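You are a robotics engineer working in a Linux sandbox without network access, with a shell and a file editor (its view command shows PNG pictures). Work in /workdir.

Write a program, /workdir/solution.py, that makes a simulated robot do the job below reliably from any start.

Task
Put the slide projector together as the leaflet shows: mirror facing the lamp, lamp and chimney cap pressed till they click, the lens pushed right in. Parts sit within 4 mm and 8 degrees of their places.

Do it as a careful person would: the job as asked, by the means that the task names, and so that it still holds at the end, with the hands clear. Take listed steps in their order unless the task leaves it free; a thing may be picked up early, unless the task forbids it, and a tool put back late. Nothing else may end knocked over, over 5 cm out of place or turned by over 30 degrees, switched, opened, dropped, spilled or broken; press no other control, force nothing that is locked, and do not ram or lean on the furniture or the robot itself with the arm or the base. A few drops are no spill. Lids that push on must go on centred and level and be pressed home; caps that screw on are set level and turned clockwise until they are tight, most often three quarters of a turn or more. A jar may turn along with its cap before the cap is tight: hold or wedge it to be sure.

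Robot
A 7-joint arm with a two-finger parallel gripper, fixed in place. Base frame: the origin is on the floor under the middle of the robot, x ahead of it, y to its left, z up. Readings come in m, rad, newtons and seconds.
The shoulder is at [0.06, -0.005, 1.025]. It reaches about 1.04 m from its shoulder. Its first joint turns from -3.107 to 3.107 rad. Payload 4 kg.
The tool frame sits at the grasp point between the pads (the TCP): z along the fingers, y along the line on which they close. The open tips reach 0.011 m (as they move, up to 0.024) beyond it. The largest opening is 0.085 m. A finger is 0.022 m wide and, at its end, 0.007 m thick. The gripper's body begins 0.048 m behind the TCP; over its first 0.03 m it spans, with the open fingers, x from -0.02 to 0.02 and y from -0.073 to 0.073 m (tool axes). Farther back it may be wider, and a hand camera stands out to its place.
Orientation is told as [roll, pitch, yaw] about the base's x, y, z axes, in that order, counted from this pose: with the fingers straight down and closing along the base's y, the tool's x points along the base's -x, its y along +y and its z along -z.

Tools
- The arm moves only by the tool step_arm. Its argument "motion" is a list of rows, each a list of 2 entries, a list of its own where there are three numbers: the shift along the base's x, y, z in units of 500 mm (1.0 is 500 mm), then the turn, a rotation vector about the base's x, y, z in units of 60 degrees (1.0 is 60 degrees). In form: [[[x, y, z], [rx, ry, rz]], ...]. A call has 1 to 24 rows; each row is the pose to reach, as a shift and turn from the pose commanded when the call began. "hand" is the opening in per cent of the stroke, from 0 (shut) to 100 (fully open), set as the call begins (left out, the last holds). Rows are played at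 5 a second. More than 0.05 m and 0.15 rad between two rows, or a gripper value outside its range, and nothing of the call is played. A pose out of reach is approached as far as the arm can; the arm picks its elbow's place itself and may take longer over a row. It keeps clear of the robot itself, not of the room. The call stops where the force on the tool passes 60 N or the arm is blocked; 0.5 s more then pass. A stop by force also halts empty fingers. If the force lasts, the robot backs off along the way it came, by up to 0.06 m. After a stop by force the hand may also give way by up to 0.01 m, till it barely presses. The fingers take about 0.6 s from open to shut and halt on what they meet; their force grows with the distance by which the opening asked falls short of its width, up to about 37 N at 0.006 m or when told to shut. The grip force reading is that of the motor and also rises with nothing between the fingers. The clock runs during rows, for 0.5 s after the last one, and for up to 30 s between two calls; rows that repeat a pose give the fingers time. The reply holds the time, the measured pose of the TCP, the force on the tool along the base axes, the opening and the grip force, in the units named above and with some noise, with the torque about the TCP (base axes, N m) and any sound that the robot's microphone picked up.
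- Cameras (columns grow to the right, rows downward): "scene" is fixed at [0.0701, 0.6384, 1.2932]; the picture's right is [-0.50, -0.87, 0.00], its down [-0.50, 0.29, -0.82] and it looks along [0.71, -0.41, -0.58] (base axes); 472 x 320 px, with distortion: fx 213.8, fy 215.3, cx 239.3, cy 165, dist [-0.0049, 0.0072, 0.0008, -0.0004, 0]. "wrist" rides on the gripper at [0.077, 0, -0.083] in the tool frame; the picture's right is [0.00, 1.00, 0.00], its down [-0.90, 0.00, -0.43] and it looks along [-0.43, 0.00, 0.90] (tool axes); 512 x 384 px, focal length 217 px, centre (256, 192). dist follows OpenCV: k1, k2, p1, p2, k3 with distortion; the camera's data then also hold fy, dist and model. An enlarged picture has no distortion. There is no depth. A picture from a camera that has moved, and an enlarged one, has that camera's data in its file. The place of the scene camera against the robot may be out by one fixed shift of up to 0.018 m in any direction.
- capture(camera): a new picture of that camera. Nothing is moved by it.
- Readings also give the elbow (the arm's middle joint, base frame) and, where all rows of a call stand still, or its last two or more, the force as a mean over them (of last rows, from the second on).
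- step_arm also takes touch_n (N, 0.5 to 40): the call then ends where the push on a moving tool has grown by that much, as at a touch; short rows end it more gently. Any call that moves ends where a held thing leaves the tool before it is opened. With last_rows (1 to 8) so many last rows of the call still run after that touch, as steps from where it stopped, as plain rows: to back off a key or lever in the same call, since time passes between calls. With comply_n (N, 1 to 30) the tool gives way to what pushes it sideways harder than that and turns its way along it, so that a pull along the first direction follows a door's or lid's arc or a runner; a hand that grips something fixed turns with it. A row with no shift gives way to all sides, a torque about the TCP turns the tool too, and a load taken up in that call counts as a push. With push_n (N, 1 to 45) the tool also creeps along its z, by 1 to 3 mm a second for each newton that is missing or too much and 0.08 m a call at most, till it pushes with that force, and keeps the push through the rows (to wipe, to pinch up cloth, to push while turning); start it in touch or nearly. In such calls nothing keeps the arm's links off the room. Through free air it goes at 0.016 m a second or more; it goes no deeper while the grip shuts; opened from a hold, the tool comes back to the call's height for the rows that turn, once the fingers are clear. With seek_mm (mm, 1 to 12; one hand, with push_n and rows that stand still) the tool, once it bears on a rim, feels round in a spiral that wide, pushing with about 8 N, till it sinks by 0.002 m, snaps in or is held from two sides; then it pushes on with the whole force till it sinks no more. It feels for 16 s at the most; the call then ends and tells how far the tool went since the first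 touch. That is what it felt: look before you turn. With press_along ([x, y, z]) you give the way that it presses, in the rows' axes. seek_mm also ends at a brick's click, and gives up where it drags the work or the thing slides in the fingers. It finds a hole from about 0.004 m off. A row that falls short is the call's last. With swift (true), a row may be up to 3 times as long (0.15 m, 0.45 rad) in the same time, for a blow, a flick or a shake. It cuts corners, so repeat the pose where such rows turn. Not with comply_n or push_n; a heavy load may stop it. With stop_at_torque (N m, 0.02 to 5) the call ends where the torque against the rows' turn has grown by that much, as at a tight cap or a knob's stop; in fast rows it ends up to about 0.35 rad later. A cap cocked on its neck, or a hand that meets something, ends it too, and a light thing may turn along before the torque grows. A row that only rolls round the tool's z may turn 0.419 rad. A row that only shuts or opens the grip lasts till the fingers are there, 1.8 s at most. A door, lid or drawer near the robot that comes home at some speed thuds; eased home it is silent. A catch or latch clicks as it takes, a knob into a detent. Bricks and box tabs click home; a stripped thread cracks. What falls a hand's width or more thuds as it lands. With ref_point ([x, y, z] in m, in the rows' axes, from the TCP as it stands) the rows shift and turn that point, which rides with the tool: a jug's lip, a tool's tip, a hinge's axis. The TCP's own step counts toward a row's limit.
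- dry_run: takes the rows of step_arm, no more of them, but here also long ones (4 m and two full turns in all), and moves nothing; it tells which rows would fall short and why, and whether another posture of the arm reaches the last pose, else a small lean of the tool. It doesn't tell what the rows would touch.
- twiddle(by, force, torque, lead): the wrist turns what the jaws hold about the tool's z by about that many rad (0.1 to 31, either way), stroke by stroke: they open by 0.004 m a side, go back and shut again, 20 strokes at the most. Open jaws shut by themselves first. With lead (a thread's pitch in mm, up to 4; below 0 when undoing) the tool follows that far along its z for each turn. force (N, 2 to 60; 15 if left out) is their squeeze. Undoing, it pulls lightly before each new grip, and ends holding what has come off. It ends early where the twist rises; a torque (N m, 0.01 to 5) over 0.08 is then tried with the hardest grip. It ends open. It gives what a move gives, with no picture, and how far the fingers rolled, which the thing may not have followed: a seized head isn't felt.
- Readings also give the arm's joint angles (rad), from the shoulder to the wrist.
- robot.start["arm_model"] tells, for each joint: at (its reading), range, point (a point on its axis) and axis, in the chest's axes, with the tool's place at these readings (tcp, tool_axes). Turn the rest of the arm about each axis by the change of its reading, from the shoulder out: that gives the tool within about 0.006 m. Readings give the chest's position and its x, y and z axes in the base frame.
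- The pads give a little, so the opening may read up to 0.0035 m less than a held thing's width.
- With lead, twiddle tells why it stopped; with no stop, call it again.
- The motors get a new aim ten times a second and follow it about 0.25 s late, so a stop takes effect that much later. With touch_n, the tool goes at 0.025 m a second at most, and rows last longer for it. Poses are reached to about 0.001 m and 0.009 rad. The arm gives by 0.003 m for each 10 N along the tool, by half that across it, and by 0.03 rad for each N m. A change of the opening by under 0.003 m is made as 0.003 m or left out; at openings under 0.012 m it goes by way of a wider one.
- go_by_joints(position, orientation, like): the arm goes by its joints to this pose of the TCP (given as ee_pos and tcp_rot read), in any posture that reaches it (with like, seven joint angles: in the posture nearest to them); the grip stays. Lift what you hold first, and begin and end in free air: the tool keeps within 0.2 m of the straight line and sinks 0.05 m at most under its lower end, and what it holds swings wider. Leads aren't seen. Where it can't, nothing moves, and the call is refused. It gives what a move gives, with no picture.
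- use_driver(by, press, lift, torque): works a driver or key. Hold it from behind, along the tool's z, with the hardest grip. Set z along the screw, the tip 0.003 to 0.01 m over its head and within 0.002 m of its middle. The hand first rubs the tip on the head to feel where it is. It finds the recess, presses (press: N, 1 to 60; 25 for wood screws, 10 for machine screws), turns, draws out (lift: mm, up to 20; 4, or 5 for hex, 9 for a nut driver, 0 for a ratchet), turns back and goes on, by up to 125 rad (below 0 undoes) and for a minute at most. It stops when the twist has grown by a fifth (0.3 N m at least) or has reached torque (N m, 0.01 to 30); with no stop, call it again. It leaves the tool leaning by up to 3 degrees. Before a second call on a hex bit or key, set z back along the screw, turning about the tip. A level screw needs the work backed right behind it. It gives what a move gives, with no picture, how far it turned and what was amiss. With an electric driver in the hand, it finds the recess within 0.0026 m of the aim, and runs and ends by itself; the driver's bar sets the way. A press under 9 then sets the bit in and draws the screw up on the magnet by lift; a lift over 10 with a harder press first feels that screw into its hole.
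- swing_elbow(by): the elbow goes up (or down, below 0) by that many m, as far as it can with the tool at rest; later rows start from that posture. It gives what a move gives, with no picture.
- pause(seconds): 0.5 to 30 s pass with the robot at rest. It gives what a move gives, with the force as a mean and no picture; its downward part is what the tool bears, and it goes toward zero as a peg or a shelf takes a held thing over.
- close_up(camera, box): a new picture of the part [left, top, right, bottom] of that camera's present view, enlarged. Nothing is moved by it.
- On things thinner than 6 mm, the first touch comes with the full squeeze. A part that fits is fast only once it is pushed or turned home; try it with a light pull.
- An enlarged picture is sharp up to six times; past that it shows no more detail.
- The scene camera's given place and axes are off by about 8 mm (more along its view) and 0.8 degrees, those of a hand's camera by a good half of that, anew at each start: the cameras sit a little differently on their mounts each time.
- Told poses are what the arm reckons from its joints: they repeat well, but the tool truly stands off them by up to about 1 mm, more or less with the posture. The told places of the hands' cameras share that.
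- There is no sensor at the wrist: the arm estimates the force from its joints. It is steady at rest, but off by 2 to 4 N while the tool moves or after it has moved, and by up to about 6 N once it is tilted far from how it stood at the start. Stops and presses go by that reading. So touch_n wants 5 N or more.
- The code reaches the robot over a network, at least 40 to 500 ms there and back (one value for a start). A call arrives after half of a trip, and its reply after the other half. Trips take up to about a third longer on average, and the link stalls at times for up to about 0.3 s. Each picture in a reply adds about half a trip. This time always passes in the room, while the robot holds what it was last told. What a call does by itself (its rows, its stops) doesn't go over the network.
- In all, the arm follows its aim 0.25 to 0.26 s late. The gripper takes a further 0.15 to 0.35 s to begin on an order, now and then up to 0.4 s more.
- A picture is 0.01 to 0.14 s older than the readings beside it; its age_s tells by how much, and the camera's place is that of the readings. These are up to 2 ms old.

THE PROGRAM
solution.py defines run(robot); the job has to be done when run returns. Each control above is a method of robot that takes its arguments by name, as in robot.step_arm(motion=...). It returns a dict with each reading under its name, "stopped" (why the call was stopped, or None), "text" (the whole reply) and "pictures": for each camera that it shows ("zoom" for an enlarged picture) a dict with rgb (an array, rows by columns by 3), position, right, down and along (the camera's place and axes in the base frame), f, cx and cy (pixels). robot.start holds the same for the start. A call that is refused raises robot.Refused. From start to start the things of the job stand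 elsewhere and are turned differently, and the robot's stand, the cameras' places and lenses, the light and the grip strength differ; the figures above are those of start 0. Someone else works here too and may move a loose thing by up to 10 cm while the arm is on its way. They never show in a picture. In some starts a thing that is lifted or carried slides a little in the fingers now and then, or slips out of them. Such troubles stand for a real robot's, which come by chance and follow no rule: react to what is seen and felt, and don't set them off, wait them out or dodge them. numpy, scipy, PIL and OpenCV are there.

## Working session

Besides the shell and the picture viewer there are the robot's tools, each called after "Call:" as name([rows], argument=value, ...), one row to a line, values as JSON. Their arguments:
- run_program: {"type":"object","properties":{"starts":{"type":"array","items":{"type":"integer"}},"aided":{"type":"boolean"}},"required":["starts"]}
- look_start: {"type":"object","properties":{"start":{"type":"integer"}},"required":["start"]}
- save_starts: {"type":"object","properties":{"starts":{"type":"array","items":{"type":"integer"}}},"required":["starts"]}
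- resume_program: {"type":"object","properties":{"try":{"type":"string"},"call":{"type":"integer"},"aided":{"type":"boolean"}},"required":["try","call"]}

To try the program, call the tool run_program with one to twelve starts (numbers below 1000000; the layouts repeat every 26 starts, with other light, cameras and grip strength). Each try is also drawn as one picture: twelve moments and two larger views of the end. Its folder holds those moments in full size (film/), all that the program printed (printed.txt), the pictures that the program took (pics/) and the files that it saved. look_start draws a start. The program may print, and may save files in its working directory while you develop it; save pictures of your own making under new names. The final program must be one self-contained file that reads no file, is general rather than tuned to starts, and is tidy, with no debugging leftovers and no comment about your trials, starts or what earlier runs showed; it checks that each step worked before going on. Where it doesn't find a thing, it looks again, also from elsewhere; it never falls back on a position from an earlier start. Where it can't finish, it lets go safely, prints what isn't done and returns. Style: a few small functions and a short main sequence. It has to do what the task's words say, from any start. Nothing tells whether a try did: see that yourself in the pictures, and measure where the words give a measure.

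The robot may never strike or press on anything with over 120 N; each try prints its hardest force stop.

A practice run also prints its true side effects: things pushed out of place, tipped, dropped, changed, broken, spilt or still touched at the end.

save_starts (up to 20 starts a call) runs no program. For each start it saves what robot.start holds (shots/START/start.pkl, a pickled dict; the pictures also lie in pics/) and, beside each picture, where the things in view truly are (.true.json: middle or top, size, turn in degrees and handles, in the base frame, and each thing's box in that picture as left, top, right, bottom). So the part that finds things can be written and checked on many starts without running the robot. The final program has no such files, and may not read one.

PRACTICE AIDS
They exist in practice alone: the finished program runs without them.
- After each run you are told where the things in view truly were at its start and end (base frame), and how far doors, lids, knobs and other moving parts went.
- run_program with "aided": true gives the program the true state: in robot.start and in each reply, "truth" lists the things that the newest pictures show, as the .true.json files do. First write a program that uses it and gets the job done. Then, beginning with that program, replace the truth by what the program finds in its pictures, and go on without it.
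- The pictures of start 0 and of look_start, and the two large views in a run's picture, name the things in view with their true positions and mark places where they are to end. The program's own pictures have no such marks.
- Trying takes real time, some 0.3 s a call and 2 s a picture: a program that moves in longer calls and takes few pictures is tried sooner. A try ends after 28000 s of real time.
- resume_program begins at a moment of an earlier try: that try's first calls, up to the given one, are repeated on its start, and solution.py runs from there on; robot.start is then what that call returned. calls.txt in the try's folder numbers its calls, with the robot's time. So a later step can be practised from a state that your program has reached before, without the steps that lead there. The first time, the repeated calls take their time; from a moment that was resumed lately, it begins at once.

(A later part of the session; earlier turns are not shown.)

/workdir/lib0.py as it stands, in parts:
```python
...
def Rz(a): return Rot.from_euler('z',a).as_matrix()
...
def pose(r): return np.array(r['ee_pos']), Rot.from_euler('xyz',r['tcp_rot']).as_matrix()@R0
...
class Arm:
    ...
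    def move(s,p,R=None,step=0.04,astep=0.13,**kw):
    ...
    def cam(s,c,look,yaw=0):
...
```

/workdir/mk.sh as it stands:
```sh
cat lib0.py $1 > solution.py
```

View /workdir/runs/004_start0/film.png

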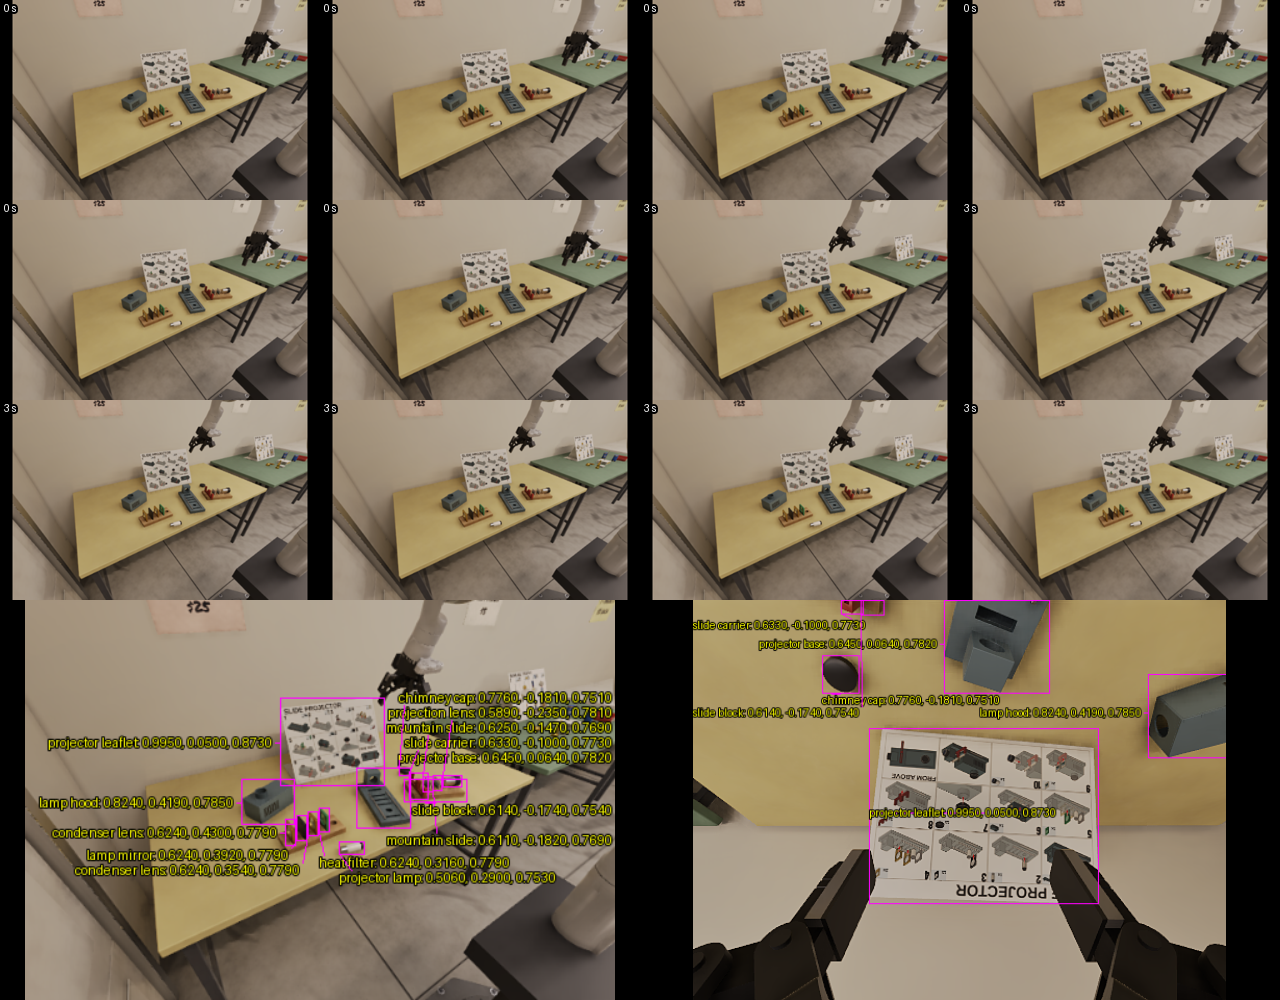

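```bash
cd /workdir; cat >> lib0.py <<'E'
def proj(c,P):
    d=np.asarray(P,float)-c['position']
    z=d@c['along']
    return np.stack([c['cx']+c['f']*(d@c['right'])/z,c['cy']+c['f']*(d@c['down'])/z],-1)
def zoom(robot,c,P,half,cam='wrist'):
    u,v=proj(c,P)
    h=half*c['f']/((np.asarray(P)-c['position'])@c['along'])
    h=max(h,32)
    u=np.clip(u,h*4/3,512-h*4/3); v=np.clip(v,h,384-h)
    return robot.close_up(camera=cam,box=[int(u-h*4/3),int(v-h),int(u+h*4/3),int(v+h)])['pictures']['zoom']
E
cat > e1.py <<'E'
def run(robot):
    a=Arm(robot)
    p,R=a.cam(np.array([0.66,0.07,1.08]),[0.96,0.05,0.95],-0.1)
    r=a.move(p,R)
    c=robot.capture(camera='wrist')['pictures']['wrist']
    C=np.array([0.955,0.054,0.873]); e1=Rz(-0.1)@np.array([0,-1,0]); e2=Rz(-0.1)@np.array([-0.4,0,-0.917])
    for j in range(3):
        for i in range(4):
            zoom(robot,c,C+e1*(i-1.5)*0.1+e2*((j-1)*0.083+0.015),0.052)
E
sh mk.sh e1.py
cat > mont.py <<'E'
import sys,cv2,numpy as np
out=sys.argv[1]; nc=int(sys.argv[2]); flip=int(sys.argv[3]); fs=sys.argv[4:]
ims=[cv2.imread(f) for f in fs]
h,w=ims[0].shape[:2]
ims=[cv2.resize(i,(w,h)) for i in ims]
if flip: ims=[i[::-1,::-1].copy() for i in ims]
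for i,f in zip(ims,fs): cv2.putText(i,f.split('/')[-1][:8],(2,12),0,0.45,(0,0,255),1)
while len(ims)%nc: ims.append(np.zeros_like(ims[0]))
cv2.imwrite(out,np.vstack([np.hstack(ims[i:i+nc]) for i in range(0,len(ims),nc)]))
E
```

```text
(no output)
```

Call:
run_program(starts=[0])

```text
start 0: the program ran to its end; ended at 4 s after 14 calls; force stops 0; side effects: none; picture: runs/005_start0/film.png
truly, at the start (base frame, m): projector base middle [0.645, 0.064, 0.782], turned -18.0 degrees; lamp mirror middle [0.624, 0.392, 0.779], turned -90.0 degrees; condenser lens middle [0.624, 0.43, 0.779], turned -90.0 degrees; heat filter middle [0.624, 0.316, 0.779], turned -90.0 degrees; condenser lens middle [0.624, 0.354, 0.779], turned -90.0 degrees; lamp hood middle [0.824, 0.419, 0.785], turned -66.0 degrees; slide carrier middle [0.633, -0.1, 0.773], turned -112.0 degrees; mountain slide middle [0.625, -0.147, 0.769], turned -112.0 degrees; mountain slide middle [0.611, -0.182, 0.769], turned -112.0 degrees; projection lens middle [0.589, -0.235, 0.781], turned -112.0 degrees; projector lamp middle [0.506, 0.29, 0.753], turned 167.0 degrees; chimney cap middle [0.776, -0.181, 0.751], turned 47.0 degrees; slide block middle [0.614, -0.174, 0.754], turned -112.0 degrees
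truly, at the end (base frame, m): projector base middle [0.645, 0.064, 0.782], turned -18.0 degrees; lamp mirror middle [0.624, 0.392, 0.779], turned -90.0 degrees; condenser lens middle [0.624, 0.43, 0.779], turned -90.0 degrees; heat filter middle [0.624, 0.316, 0.779], turned -90.0 degrees; condenser lens middle [0.624, 0.354, 0.779], turned -90.0 degrees; lamp hood middle [0.824, 0.419, 0.785], turned -66.0 degrees; slide carrier middle [0.633, -0.1, 0.773], turned -112.0 degrees; mountain slide middle [0.625, -0.147, 0.769], turned -112.0 degrees; mountain slide middle [0.611, -0.182, 0.769], turned -112.0 degrees; projection lens middle [0.589, -0.235, 0.781], turned -112.0 degrees; projector lamp middle [0.506, 0.29, 0.753], turned 167.0 degrees; chimney cap middle [0.776, -0.181, 0.751], turned 47.0 degrees; projector leaflet middle [0.995, 0.05, 0.873], turned -96.0 degrees; slide block middle [0.614, -0.174, 0.754], turned -112.0 degrees
```

```bash
cd /workdir; d=runs/005_start0/pics; python mont.py m1.png 3 1 $d/00[3-8]_zoom.png; python mont.py m2.png 3 1 $d/009_zoom.png $d/01*_zoom.png
```

```text
(no output)
```

View /workdir/m1.png

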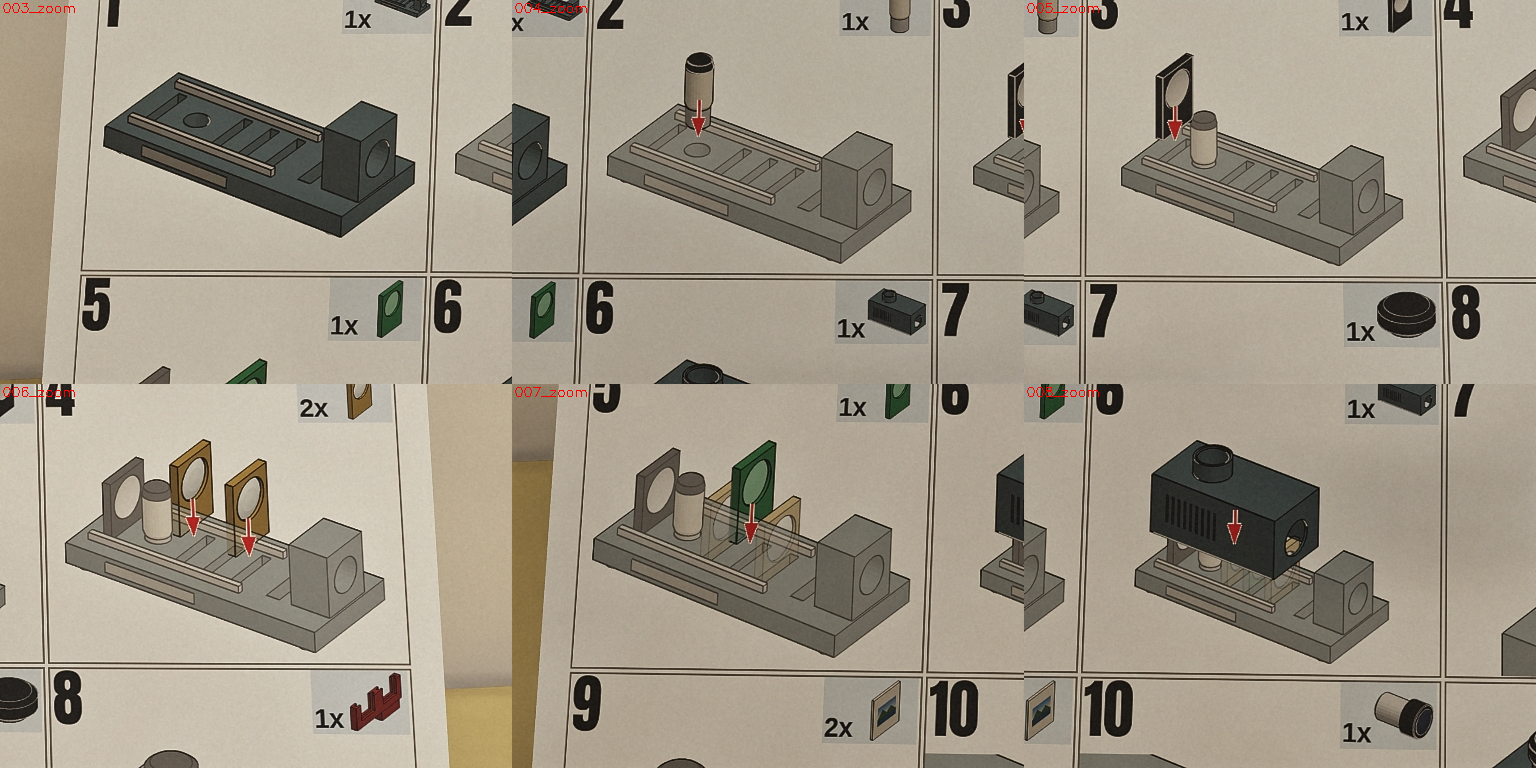

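View /workdir/m2.png

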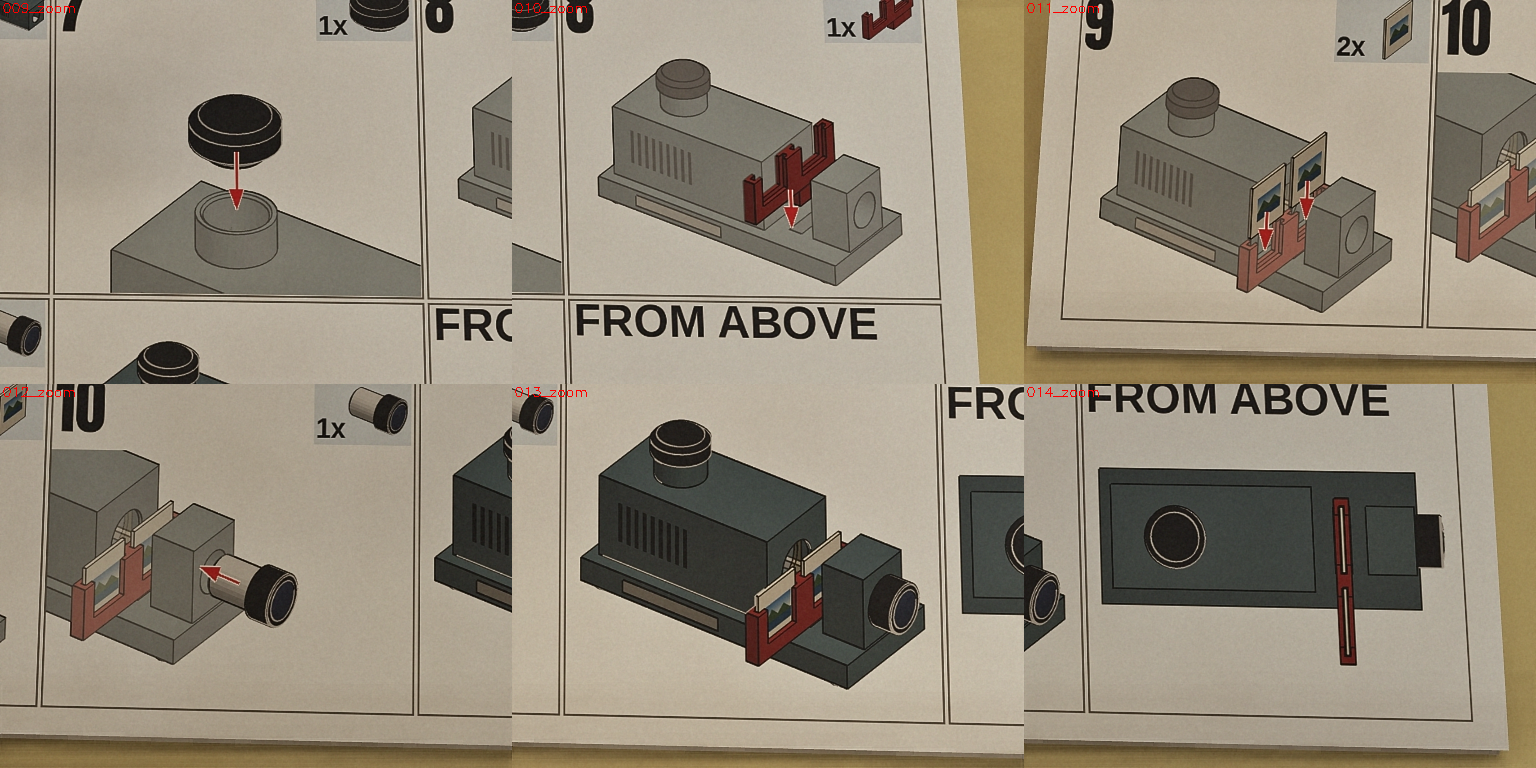

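```bash
cd /workdir; cat > e1.py <<'E'
def view(a,robot,P,yaw,el,dist,half,off=0.3):
    P=np.array(P,float)
    d=Rz(yaw)@np.array([np.cos(el),0,-np.sin(el)])
    d2=Rz(yaw)@np.array([np.cos(el-off),0,-np.sin(el-off)])
    c=P-d*dist
    p,R=a.cam(c,c+d2,yaw)
    r=a.move(p,R)
    r=robot.pause(seconds=0.5)
    c=dict(position=pose(r)[0]+pose(r)[1]@np.array([0.077,0,-0.083]),right=pose(r)[1]@np.array([0,1,0]),down=pose(r)[1]@np.array([-0.9024,0,-0.4307]),along=pose(r)[1]@np.array([-0.4307,0,0.9024]),f=216.7,cx=256,cy=192)
    print(r['ee_pos'],r['tcp_rot'],r['joint angles'])
    return zoom(robot,c,P,half)
def run(robot):
    a=Arm(robot)
    for t in robot.start['truth']: print(t)
    r=robot.go_by_joints(position=[0.5,0.0,1.05],orientation=[0,0,0],like=[0,0.3,0,1.5,0,1.3,0]); print(r['text']); a.last=r
    B=[0.645,0.064,0.76]
    view(a,robot,B,np.radians(72),1.57,0.27,0.11)
    view(a,robot,B,np.radians(72),0.9,0.29,0.11)
    O=[0.624,0.36,0.77]
    view(a,robot,O,np.radians(90),0.8,0.29,0.07)
    view(a,robot,O,np.radians(0),1.57,0.27,0.09)
    view(a,robot,O,np.radians(0),0.8,0.29,0.09)
    view(a,robot,O,np.radians(-70),1.0,0.29,0.07)
    L=[0.506,0.29,0.753]
    view(a,robot,L,np.radians(-70),1.57,0.25,0.04)
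    H=[0.824,0.419,0.785]
    view(a,robot,H,np.radians(24),1.57,0.29,0.08)
    view(a,robot,H,np.radians(60),0.8,0.29,0.08)
    S=[0.614,-0.174,0.77]
    view(a,robot,S,np.radians(-22),1.57,0.27,0.09)
    view(a,robot,S,np.radians(-22),0.8,0.29,0.09)
    view(a,robot,S,np.radians(-100),0.8,0.29,0.08)
    view(a,robot,S,np.radians(50),0.8,0.29,0.08)
    C=[0.776,-0.181,0.751]
    view(a,robot,C,np.radians(-30),0.7,0.29,0.04)
E
sh mk.sh e1.py
```

```text
(no output)
```

Call:
run_program(starts=[0], aided=true)

```text
start 0: the program ran to its end; ended at 69 s after 43 calls; force stops 0; side effects: none; picture: runs/006_start0/film.png
truly, at the start (base frame, m): projector base middle [0.645, 0.064, 0.782], turned -18.0 degrees; lamp mirror middle [0.624, 0.392, 0.779], turned -90.0 degrees; condenser lens middle [0.624, 0.43, 0.779], turned -90.0 degrees; heat filter middle [0.624, 0.316, 0.779], turned -90.0 degrees; condenser lens middle [0.624, 0.354, 0.779], turned -90.0 degrees; lamp hood middle [0.824, 0.419, 0.785], turned -66.0 degrees; slide carrier middle [0.633, -0.1, 0.773], turned -112.0 degrees; mountain slide middle [0.625, -0.147, 0.769], turned -112.0 degrees; mountain slide middle [0.611, -0.182, 0.769], turned -112.0 degrees; projection lens middle [0.589, -0.235, 0.781], turned -112.0 degrees; projector lamp middle [0.506, 0.29, 0.753], turned 167.0 degrees; chimney cap middle [0.776, -0.181, 0.751], turned 47.0 degrees; slide block middle [0.614, -0.174, 0.754], turned -112.0 degrees
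truly, at the end (base frame, m): projector base middle [0.645, 0.064, 0.782], turned -18.0 degrees; lamp mirror middle [0.624, 0.392, 0.779], turned -90.0 degrees; condenser lens middle [0.624, 0.43, 0.779], turned -90.0 degrees; heat filter middle [0.624, 0.316, 0.779], turned -90.0 degrees; condenser lens middle [0.624, 0.354, 0.779], turned -90.0 degrees; lamp hood middle [0.824, 0.419, 0.785], turned -66.0 degrees; slide carrier middle [0.633, -0.1, 0.773], turned -112.0 degrees; mountain slide middle [0.625, -0.147, 0.769], turned -112.0 degrees; mountain slide middle [0.611, -0.182, 0.769], turned -112.0 degrees; projection lens middle [0.589, -0.235, 0.781], turned -112.0 degrees; projector lamp middle [0.506, 0.29, 0.753], turned 167.0 degrees; chimney cap middle [0.776, -0.181, 0.751], turned 47.0 degrees; slide block middle [0.614, -0.174, 0.754], turned -112.0 degrees; projector leaflet middle [0.995, 0.05, 0.873], turned -96.0 degrees
': [0.744, 0.794]}
{'name': 'mountain slide', 'centre': [0.611, -0.182, 0.769], 'size': [0.003, 0.05, 0.05], 'yaw': -112.0, 'tilt': 1, 'foot_top_z': [0.744, 0.794]}
{'name': 'projection lens', 'centre': [0.589, -0.235, 0.781], 'size': [0.058, 0.04, 0.04], 'yaw': -112.0, 'tilt': 0, 'foot_top_z': [0.761, 0.801]}
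{'name': 'projector lamp', 'centre': [0.506, 0.29, 0.753], 'size': [0.025, 0.025, 0.071], 'yaw': 167.0, 'tilt': 90, 'foot_top_z': [0.735, 0.77]}
{'name': 'chimney cap', 'centre': [0.776, -0.181, 0.751], 'size': [0.048, 0.048, 0.023], 'yaw': 47.0, 'tilt': 0, 'foot_top_z': [0.74, 0.763]}
{'name': 'slide block', 'centre': [0.614, -0.174, 0.754], 'size': [0.2, 0.11, 0.028], 'yaw': -112.0, 'tilt': 0, 'foot_top_z': [0.74, 0.768]}
time_s: 15.2
ee_pos: [0.5003, -0.0, 1.0493]
tcp_rot: [-0.003, 0.0, -0.003]
contact_force: [-5.0, -1.5, 1.2]
torque: [0.06, -0.49, -0.13]
grip_width: 0.0853
grasp_force: 0.1
joint angles: [-0.735, 0.881, -1.691, 1.431, 0.895, 1.754, 2.335]
elbow: [0.289, -0.2241, 1.298]
chest position: [0.0, 0.0, 1.0247]
chest axes: [[1.0, 0.0, 0.0], [0.0, 1.0, 0.0], [0.0, 0.0, 1.0]]
[0.6049, 0.0806, 0.9778] [-0.025, 0.092, 0.804] [-0.272, 1.255, -1.85, 1.089, 1.421, 2.051, 3.06]
[0.6041, 0.0775, 0.9757] [-0.018, 0.066, 0.822] [-0.295, 1.278, -1.895, 1.126, 1.442, 2.051, 3.061]
[0.6037, 0.0905, 0.9738] [-0.009, 0.023, 0.86] [-0.293, 1.309, -1.96, 1.164, 1.475, 2.049, 3.058]
[0.6625, 0.2816, 0.9546] [0.016, 0.103, 0.251] [0.424, 1.257, -1.412, 0.026, 1.365, 1.979, 2.927]
[0.5333, 0.3609, 0.9564] [0.002, -0.625, 0.001] [0.302, 0.74, -0.988, 1.653, 1.363, 1.157, 1.374]
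[0.5971, 0.4013, 0.967] [0.019, -0.442, -1.108] [0.813, 1.251, -0.672, 0.066, 1.108, 1.958, 1.328]
[0.5281, 0.2305, 0.9103] [0.0, 0.141, -1.221] [-0.162, 0.866, -1.052, 1.433, 0.637, 1.204, 1.009]
[0.6632, 0.3119, 0.9375] [0.004, 0.147, -0.588] [0.394, 1.262, -0.97, 0.084, 0.815, 1.897, 2.047]
[0.7591, 0.3354, 0.9656] [0.105, -0.511, 0.724] [0.017, 1.347, -1.826, 0.789, 1.534, 1.389, 3.058]
[0.6737, -0.1978, 0.9476] [0.004, 0.145, -0.384] [-0.431, 1.262, -1.541, 0.288, 1.408, 1.997, 2.873]
[0.5295, -0.1392, 0.9559] [-0.01, -0.632, -0.381] [-1.145, 1.047, -1.763, 2.136, 1.665, 1.368, 1.644]
[0.6299, -0.0847, 0.9552] [-0.003, -0.62, -1.742] [-0.202, 0.998, -0.913, 1.044, 1.199, 1.82, 0.852]
[0.5693, -0.2145, 0.9561] [0.012, -0.625, 0.384] [-1.236, 1.609, -2.213, 1.714, 1.559, 1.588, 3.06]
[0.682, -0.1264, 0.9271] [-0.005, -0.724, -0.518] [-0.744, 1.438, -1.817, 1.77, 2.124, 1.742, 1.703]
```

```bash
cd /workdir; d=runs/006_start0/pics; ls $d/*zoom.png | head -6 | xargs python mont.py m1.png 3 1;  ls $d/*zoom.png | tail -n +7 | xargs python mont.py m2.png 3 1
```

```text
(no output)
```

View /workdir/m1.png

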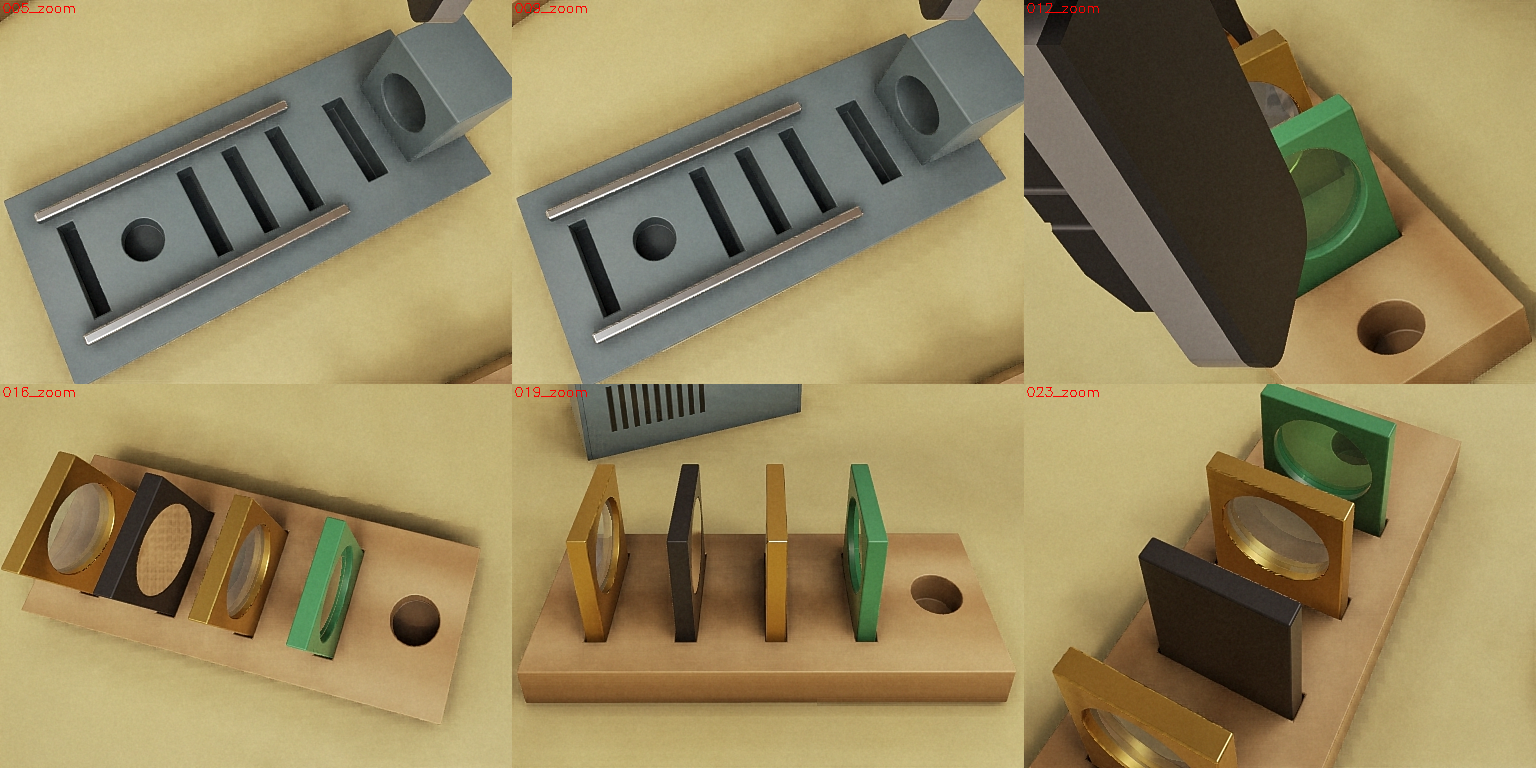

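View /workdir/m2.png

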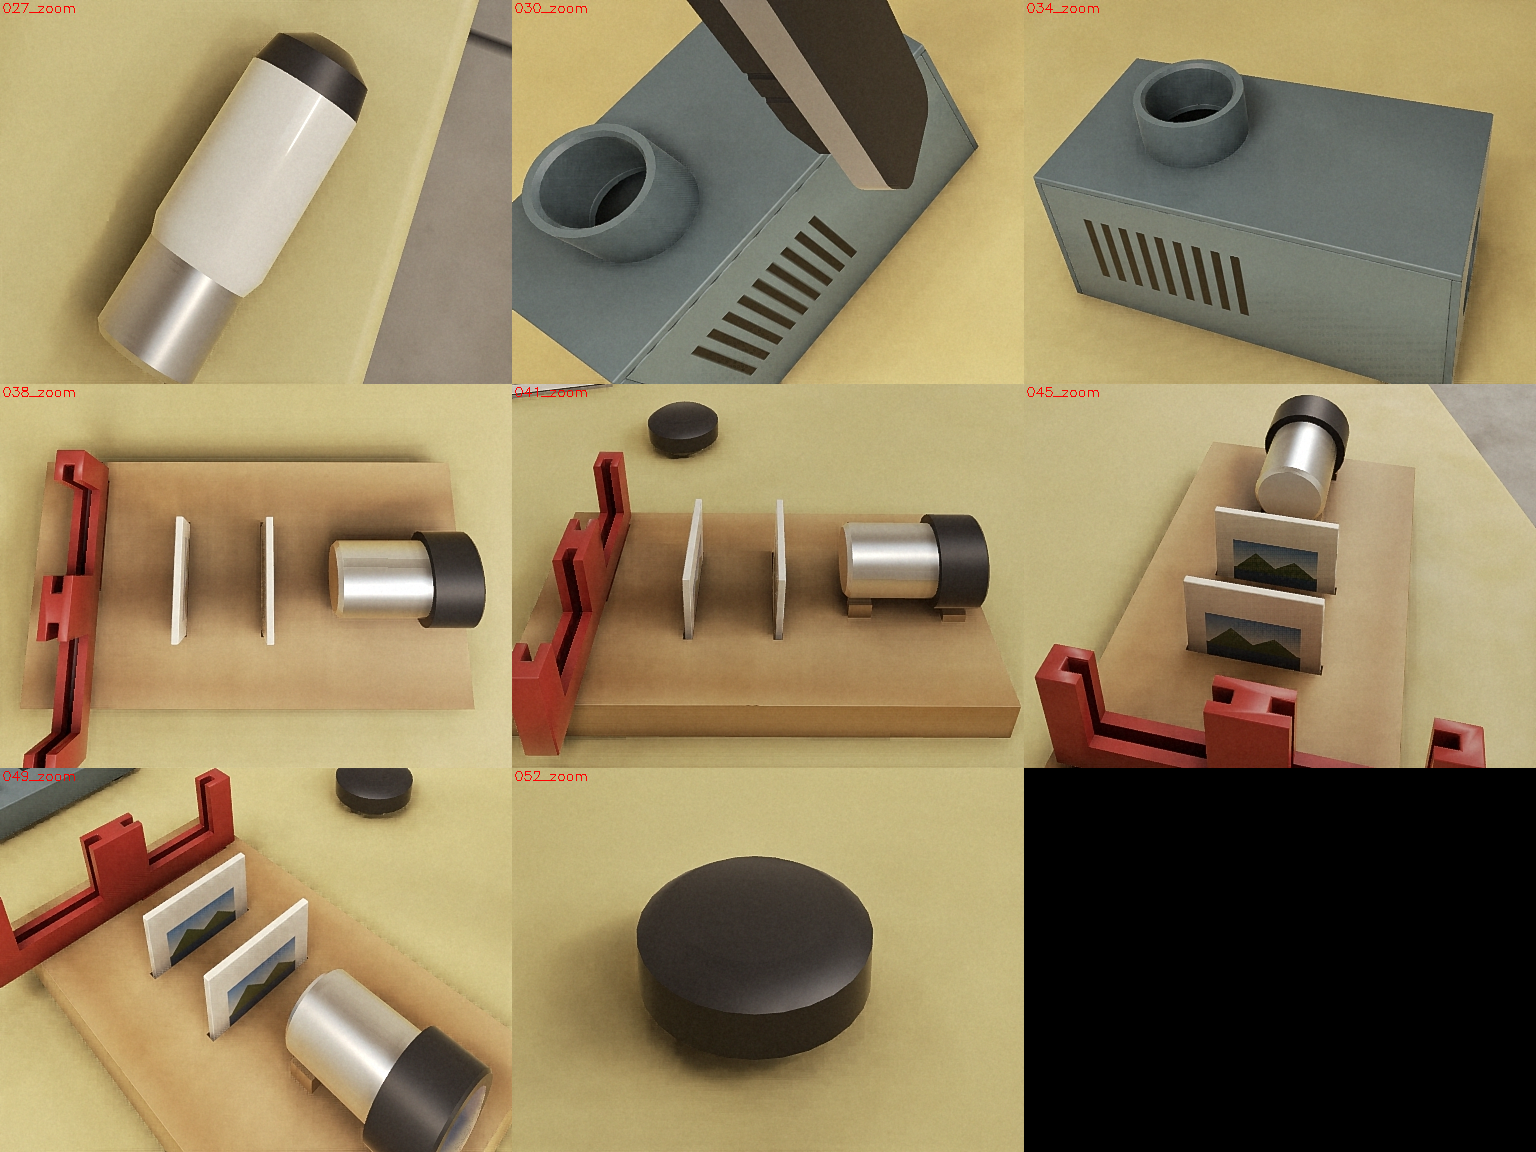

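```bash
cd /workdir; python mont.py m1.png 4 0 $(for i in $(seq 0 19); do echo shots/$i/pics/000_scene.png; done); python mont.py m2.png 4 0 $(for i in $(seq 20 39); do echo shots/$i/pics/000_scene.png; done)
cat > tab2.py <<'E'
import json,pickle,sys
for s in range(40):
    d=pickle.load(open(f'shots/{s}/start.pkl','rb'))
    T={}
    for c in ['scene','wrist']:
        for t in json.load(open(f'shots/{s}/pics/000_{c}.true.json'))['things']:
            T[t['name']]=t
    o=f'{s:2d} '
    for k in ['projector base','projector lamp','lamp hood','chimney cap','lamp mirror','projection lens','projector leaflet']:
        t=T.get(k)
        o+= ('%s %.3f %6.3f %.3f %4d %2d | '%(k.split()[1][:4],*t['centre'],t['yaw'],t['tilt'])) if t else ' '*34
    print(o)
E
python tab2.py
```

```text
 0 base 0.645  0.064 0.782  -18  0 | lamp 0.506  0.290 0.753  167 90 | hood 0.824  0.419 0.785  -66  0 | cap 0.776 -0.181 0.751   47  0 | mirr 0.624  0.392 0.779  -90  0 | lens 0.589 -0.235 0.781 -112  0 |                                   
 1 base 0.676  0.098 0.782   21  0 | lamp 0.640  0.228 0.752   83 90 | hood 0.837  0.453 0.785 -104  0 | cap 0.814 -0.126 0.751   76  0 | mirr 0.496  0.372 0.779  -88  0 | lens 0.674 -0.187 0.781  -68  0 |                                   
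 2 base 0.680  0.089 0.782   26  0 | lamp 0.759  0.279 0.753  167 90 | hood 0.749  0.468 0.785   93  0 | cap 0.895 -0.138 0.751   85  0 | mirr 0.540  0.372 0.779  -90  0 | lens 0.692 -0.259 0.781  -54  0 |                                   
 3 base 0.623 -0.015 0.782  171  0 | lamp 0.584  0.161 0.753  -46 90 | hood 0.764  0.200 0.785  -97  0 | cap 0.702 -0.259 0.751  -30  0 | mirr 0.526  0.350 0.779 -111  0 | lens 0.549 -0.309 0.781 -105  0 | leaf 0.939 -0.036 0.873  -89  0 | 
 4 base 0.529  0.025 0.782  150  0 | lamp 0.488  0.226 0.752  112 90 | hood 0.646  0.315 0.785   86  0 | cap 0.726 -0.047 0.751  163  0 | mirr 0.513  0.425 0.779 -124  0 | lens 0.477 -0.333 0.781 -119  0 |                                   
 5 base 0.591 -0.012 0.782   10  0 | lamp 0.551  0.270 0.753   65 90 | hood 0.651  0.403 0.785   -1  0 | cap 0.706 -0.163 0.751  -97  0 | mirr 0.431  0.354 0.779  -87  0 | lens 0.490 -0.344 0.781  -90  0 |                                   
 6 base 0.613  0.039 0.782  123  0 | lamp 0.617  0.276 0.753  153 90 | hood 0.850  0.333 0.785 -126  0 | cap 0.619 -0.253 0.751  138  0 | mirr 0.452  0.335 0.779 -100  0 | lens 0.492 -0.347 0.781  -85  0 |                                   
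 7 base 0.577  0.026 0.782  -89  0 | lamp 0.715  0.316 0.753 -155 90 | hood 0.743  0.182 0.785  -20  0 | cap 0.716 -0.105 0.751   88  0 | mirr 0.521  0.454 0.779  -99  0 | lens 0.572 -0.317 0.781  -80  0 |                                   
 8 base 0.713  0.076 0.782  -98  0 | lamp 0.578 -0.017 0.753  134 90 | hood 0.803  0.343 0.785   52  0 | cap 0.741 -0.147 0.751 -141  0 | mirr 0.571  0.328 0.779  -91  0 | lens 0.629 -0.443 0.781  -74  0 |                                   
 9 base 0.685  0.089 0.782 -166  0 | lamp 0.510  0.410 0.752  175 90 | hood 0.828  0.483 0.785 -149  0 | cap 0.793 -0.038 0.751  103  0 | mirr 0.639  0.383 0.779 -113  0 | lens 0.633 -0.254 0.781  -78  0 |                                   
10 base 0.529  0.168 0.782 -107  0 | lamp 0.497  0.372 0.753  -14 90 | hood 0.804  0.481 0.785   -4  0 | cap 0.687  0.132 0.751  100  0 | mirr 0.564  0.510 0.779  -89  0 | lens 0.711 -0.172 0.781  -54  0 |                                   
11 base 0.674 -0.033 0.782  152  0 | lamp 0.744  0.169 0.753   76 90 | hood 0.837  0.359 0.785   69  0 | cap 0.795 -0.231 0.751  -75  0 | mirr 0.625  0.255 0.779  -93  0 | lens 0.630 -0.337 0.781  -71  0 |                                   
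12 base 0.570 -0.029 0.782  -56  0 | lamp 0.587  0.318 0.753   13 90 | hood 0.722  0.288 0.785  125  0 | cap 0.684 -0.234 0.751  123  0 | mirr 0.482  0.277 0.779  -86  0 | lens 0.484 -0.385 0.781 -107  0 |                                   
13 base 0.585  0.061 0.782  -92  0 | lamp 0.617  0.228 0.753  -83 90 | hood 0.763  0.326 0.785 -112  0 | cap 0.510 -0.132 0.751   87  0 | mirr 0.462  0.380 0.779  -88  0 | lens 0.533 -0.388 0.781  -84  0 |                                   
14 base 0.566  0.150 0.782  -33  0 | lamp 0.422  0.351 0.753 -134 90 | hood 0.785  0.461 0.785  -77  0 | cap 0.506 -0.017 0.751   97  0 | mirr 0.536  0.445 0.779  -98  0 | lens 0.541 -0.325 0.781 -104  0 |                                   
15 base 0.484 -0.002 0.782  -87  0 | lamp 0.508  0.169 0.753   76 90 | hood 0.711  0.152 0.785   -6  0 | cap 0.730 -0.252 0.751  -24  0 | mirr 0.500  0.342 0.779 -113  0 | lens 0.532 -0.424 0.781  -77  0 |                                   
16 base 0.608  0.042 0.782   31  0 | lamp 0.637  0.268 0.753  162 90 | hood 0.773  0.326 0.785  162  0 | cap 0.782 -0.138 0.751   33  0 | mirr 0.504  0.348 0.779  -75  0 | lens 0.660 -0.412 0.781 -112  0 |                                   
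17 base 0.668  0.073 0.782  -13  0 | lamp 0.474  0.257 0.753  -25 90 | hood 0.829  0.434 0.785   62  0 | cap 0.689 -0.089 0.751 -100  0 | mirr 0.563  0.426 0.779  -89  0 | lens 0.496 -0.238 0.781  -94  0 |                                   
18 base 0.624  0.086 0.782  128  0 | lamp 0.564  0.275 0.753  -48 90 | hood 0.953  0.366 0.785  -22  0 | cap 0.799  0.053 0.751  170  0 | mirr 0.661  0.393 0.779  -84  0 | lens 0.573 -0.253 0.781  -93  0 |                                   
19 base 0.674  0.064 0.782  -61  0 | lamp 0.703  0.283 0.752 -157 90 | hood 0.883  0.309 0.785  172  0 | cap 0.826 -0.119 0.751   95  0 | mirr 0.534  0.360 0.779  -92  0 | lens 0.654 -0.297 0.781  -69  0 |                                   
20 base 0.509 -0.006 0.782   73  0 | lamp 0.477  0.198 0.753 -157 90 | hood 0.688  0.267 0.785 -117  0 | cap 0.656 -0.054 0.751  -15  0 | mirr 0.462  0.407 0.779  -65  0 | lens 0.591 -0.408 0.781 -101  0 |                                   
21 base 0.616  0.111 0.782  127  0 | lamp 0.636  0.396 0.753  -61 90 | hood 0.811  0.243 0.785   87  0 | cap 0.779 -0.130 0.751   91  0 | mirr 0.539  0.406 0.779  -99  0 | lens 0.551 -0.261 0.781  -74  0 |                                   
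22 base 0.705  0.034 0.782   12  0 | lamp 0.712  0.146 0.753 -103 90 | hood 0.843  0.287 0.785 -134  0 | cap 0.793 -0.163 0.751  170  0 | mirr 0.652  0.371 0.779  -69  0 | lens 0.679 -0.327 0.781  -81  0 |                                   
23 base 0.793  0.040 0.782  161  0 | lamp 0.569  0.238 0.752  -91 90 | hood 0.736  0.449 0.785  140  0 | cap 0.749 -0.171 0.751   13  0 | mirr 0.665  0.285 0.779  -90  0 | lens 0.655 -0.388 0.781 -125  0 |                                   
24 base 0.591  0.023 0.782   27  0 | lamp 0.631  0.243 0.753  102 90 | hood 0.770  0.280 0.785  173  0 | cap 0.814 -0.197 0.751    6  0 | mirr 0.479  0.342 0.779  -89  0 | lens 0.573 -0.321 0.781 -115  0 |                                   
25 base 0.653 -0.045 0.782  -80  0 | lamp 0.528  0.184 0.753  139 90 | hood 0.775  0.291 0.785   92  0 | cap 0.793 -0.237 0.751   -6  0 | mirr 0.631  0.279 0.779  -75  0 | lens 0.591 -0.398 0.781 -121  0 |                                   
26 base 0.645  0.064 0.782  -18  0 | lamp 0.506  0.290 0.753  167 90 | hood 0.824  0.419 0.785  -66  0 | cap 0.776 -0.181 0.751   47  0 | mirr 0.624  0.392 0.779  -90  0 | lens 0.589 -0.235 0.781 -112  0 |                                   
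27 base 0.676  0.098 0.782   21  0 | lamp 0.640  0.228 0.752   83 90 | hood 0.837  0.453 0.785 -104  0 | cap 0.814 -0.126 0.751   76  0 | mirr 0.496  0.372 0.779  -88  0 | lens 0.674 -0.187 0.781  -68  0 |                                   
28 base 0.680  0.089 0.782   26  0 | lamp 0.759  0.279 0.753  167 90 | hood 0.749  0.468 0.785   93  0 | cap 0.895 -0.138 0.751   85  0 | mirr 0.540  0.372 0.779  -90  0 | lens 0.692 -0.259 0.781  -54  0 |                                   
29 base 0.623 -0.015 0.782  171  0 | lamp 0.584  0.162 0.753  -46 90 | hood 0.764  0.200 0.785  -97  0 | cap 0.702 -0.259 0.751  -30  0 | mirr 0.526  0.350 0.779 -111  0 | lens 0.549 -0.309 0.781 -105  0 |                                   
30 base 0.529  0.025 0.782  150  0 | lamp 0.488  0.226 0.752  112 90 | hood 0.646  0.315 0.785   86  0 | cap 0.726 -0.048 0.751  163  0 | mirr 0.513  0.425 0.779 -124  0 | lens 0.477 -0.333 0.781 -119  0 |                                   
31 base 0.591 -0.012 0.782   10  0 | lamp 0.551  0.270 0.753   65 90 | hood 0.651  0.403 0.785   -1  0 | cap 0.706 -0.163 0.751  -97  0 | mirr 0.431  0.354 0.779  -87  0 | lens 0.490 -0.344 0.781  -90  0 |                                   
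32 base 0.613  0.039 0.782  123  0 | lamp 0.617  0.276 0.753  153 90 | hood 0.850  0.333 0.785 -126  0 | cap 0.619 -0.253 0.751  138  0 | mirr 0.452  0.335 0.779 -100  0 | lens 0.492 -0.347 0.781  -85  0 |                                   
33 base 0.577  0.026 0.782  -89  0 | lamp 0.715  0.316 0.753 -155 90 | hood 0.743  0.182 0.785  -20  0 | cap 0.716 -0.105 0.751   88  0 | mirr 0.521  0.454 0.779  -99  0 | lens 0.572 -0.317 0.781  -80  0 |                                   
34 base 0.713  0.076 0.782  -98  0 | lamp 0.578 -0.017 0.753  134 90 | hood 0.803  0.343 0.785   52  0 | cap 0.741 -0.147 0.751 -141  0 | mirr 0.571  0.328 0.779  -91  0 | lens 0.629 -0.443 0.781  -74  0 |                                   
35 base 0.685  0.089 0.782 -166  0 | lamp 0.510  0.410 0.752  175 90 | hood 0.828  0.483 0.785 -149  0 | cap 0.793 -0.038 0.751  103  0 | mirr 0.639  0.383 0.779 -113  0 | lens 0.633 -0.254 0.781  -78  0 |                                   
36 base 0.529  0.168 0.782 -107  0 | lamp 0.497  0.372 0.753  -14 90 | hood 0.804  0.480 0.785   -4  0 | cap 0.687  0.132 0.751  100  0 | mirr 0.564  0.510 0.779  -89  0 | lens 0.711 -0.173 0.781  -54  0 |                                   
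37 base 0.674 -0.033 0.782  152  0 | lamp 0.744  0.169 0.753   76 90 | hood 0.837  0.358 0.785   69  0 | cap 0.795 -0.232 0.751  -75  0 | mirr 0.625  0.255 0.779  -93  0 | lens 0.630 -0.337 0.781  -71  0 |                                   
38 base 0.570 -0.029 0.782  -56  0 | lamp 0.587  0.318 0.753   13 90 | hood 0.722  0.288 0.785  125  0 | cap 0.684 -0.234 0.751  123  0 | mirr 0.482  0.277 0.779  -86  0 | lens 0.484 -0.385 0.781 -107  0 |                                   
39 base 0.585  0.061 0.782  -92  0 | lamp 0.617  0.228 0.753  -83 90 | hood 0.763  0.326 0.785 -112  0 | cap 0.510 -0.132 0.751   87  0 | mirr 0.462  0.380 0.779  -88  0 | lens 0.533 -0.388 0.781  -84  0 |                                   
```

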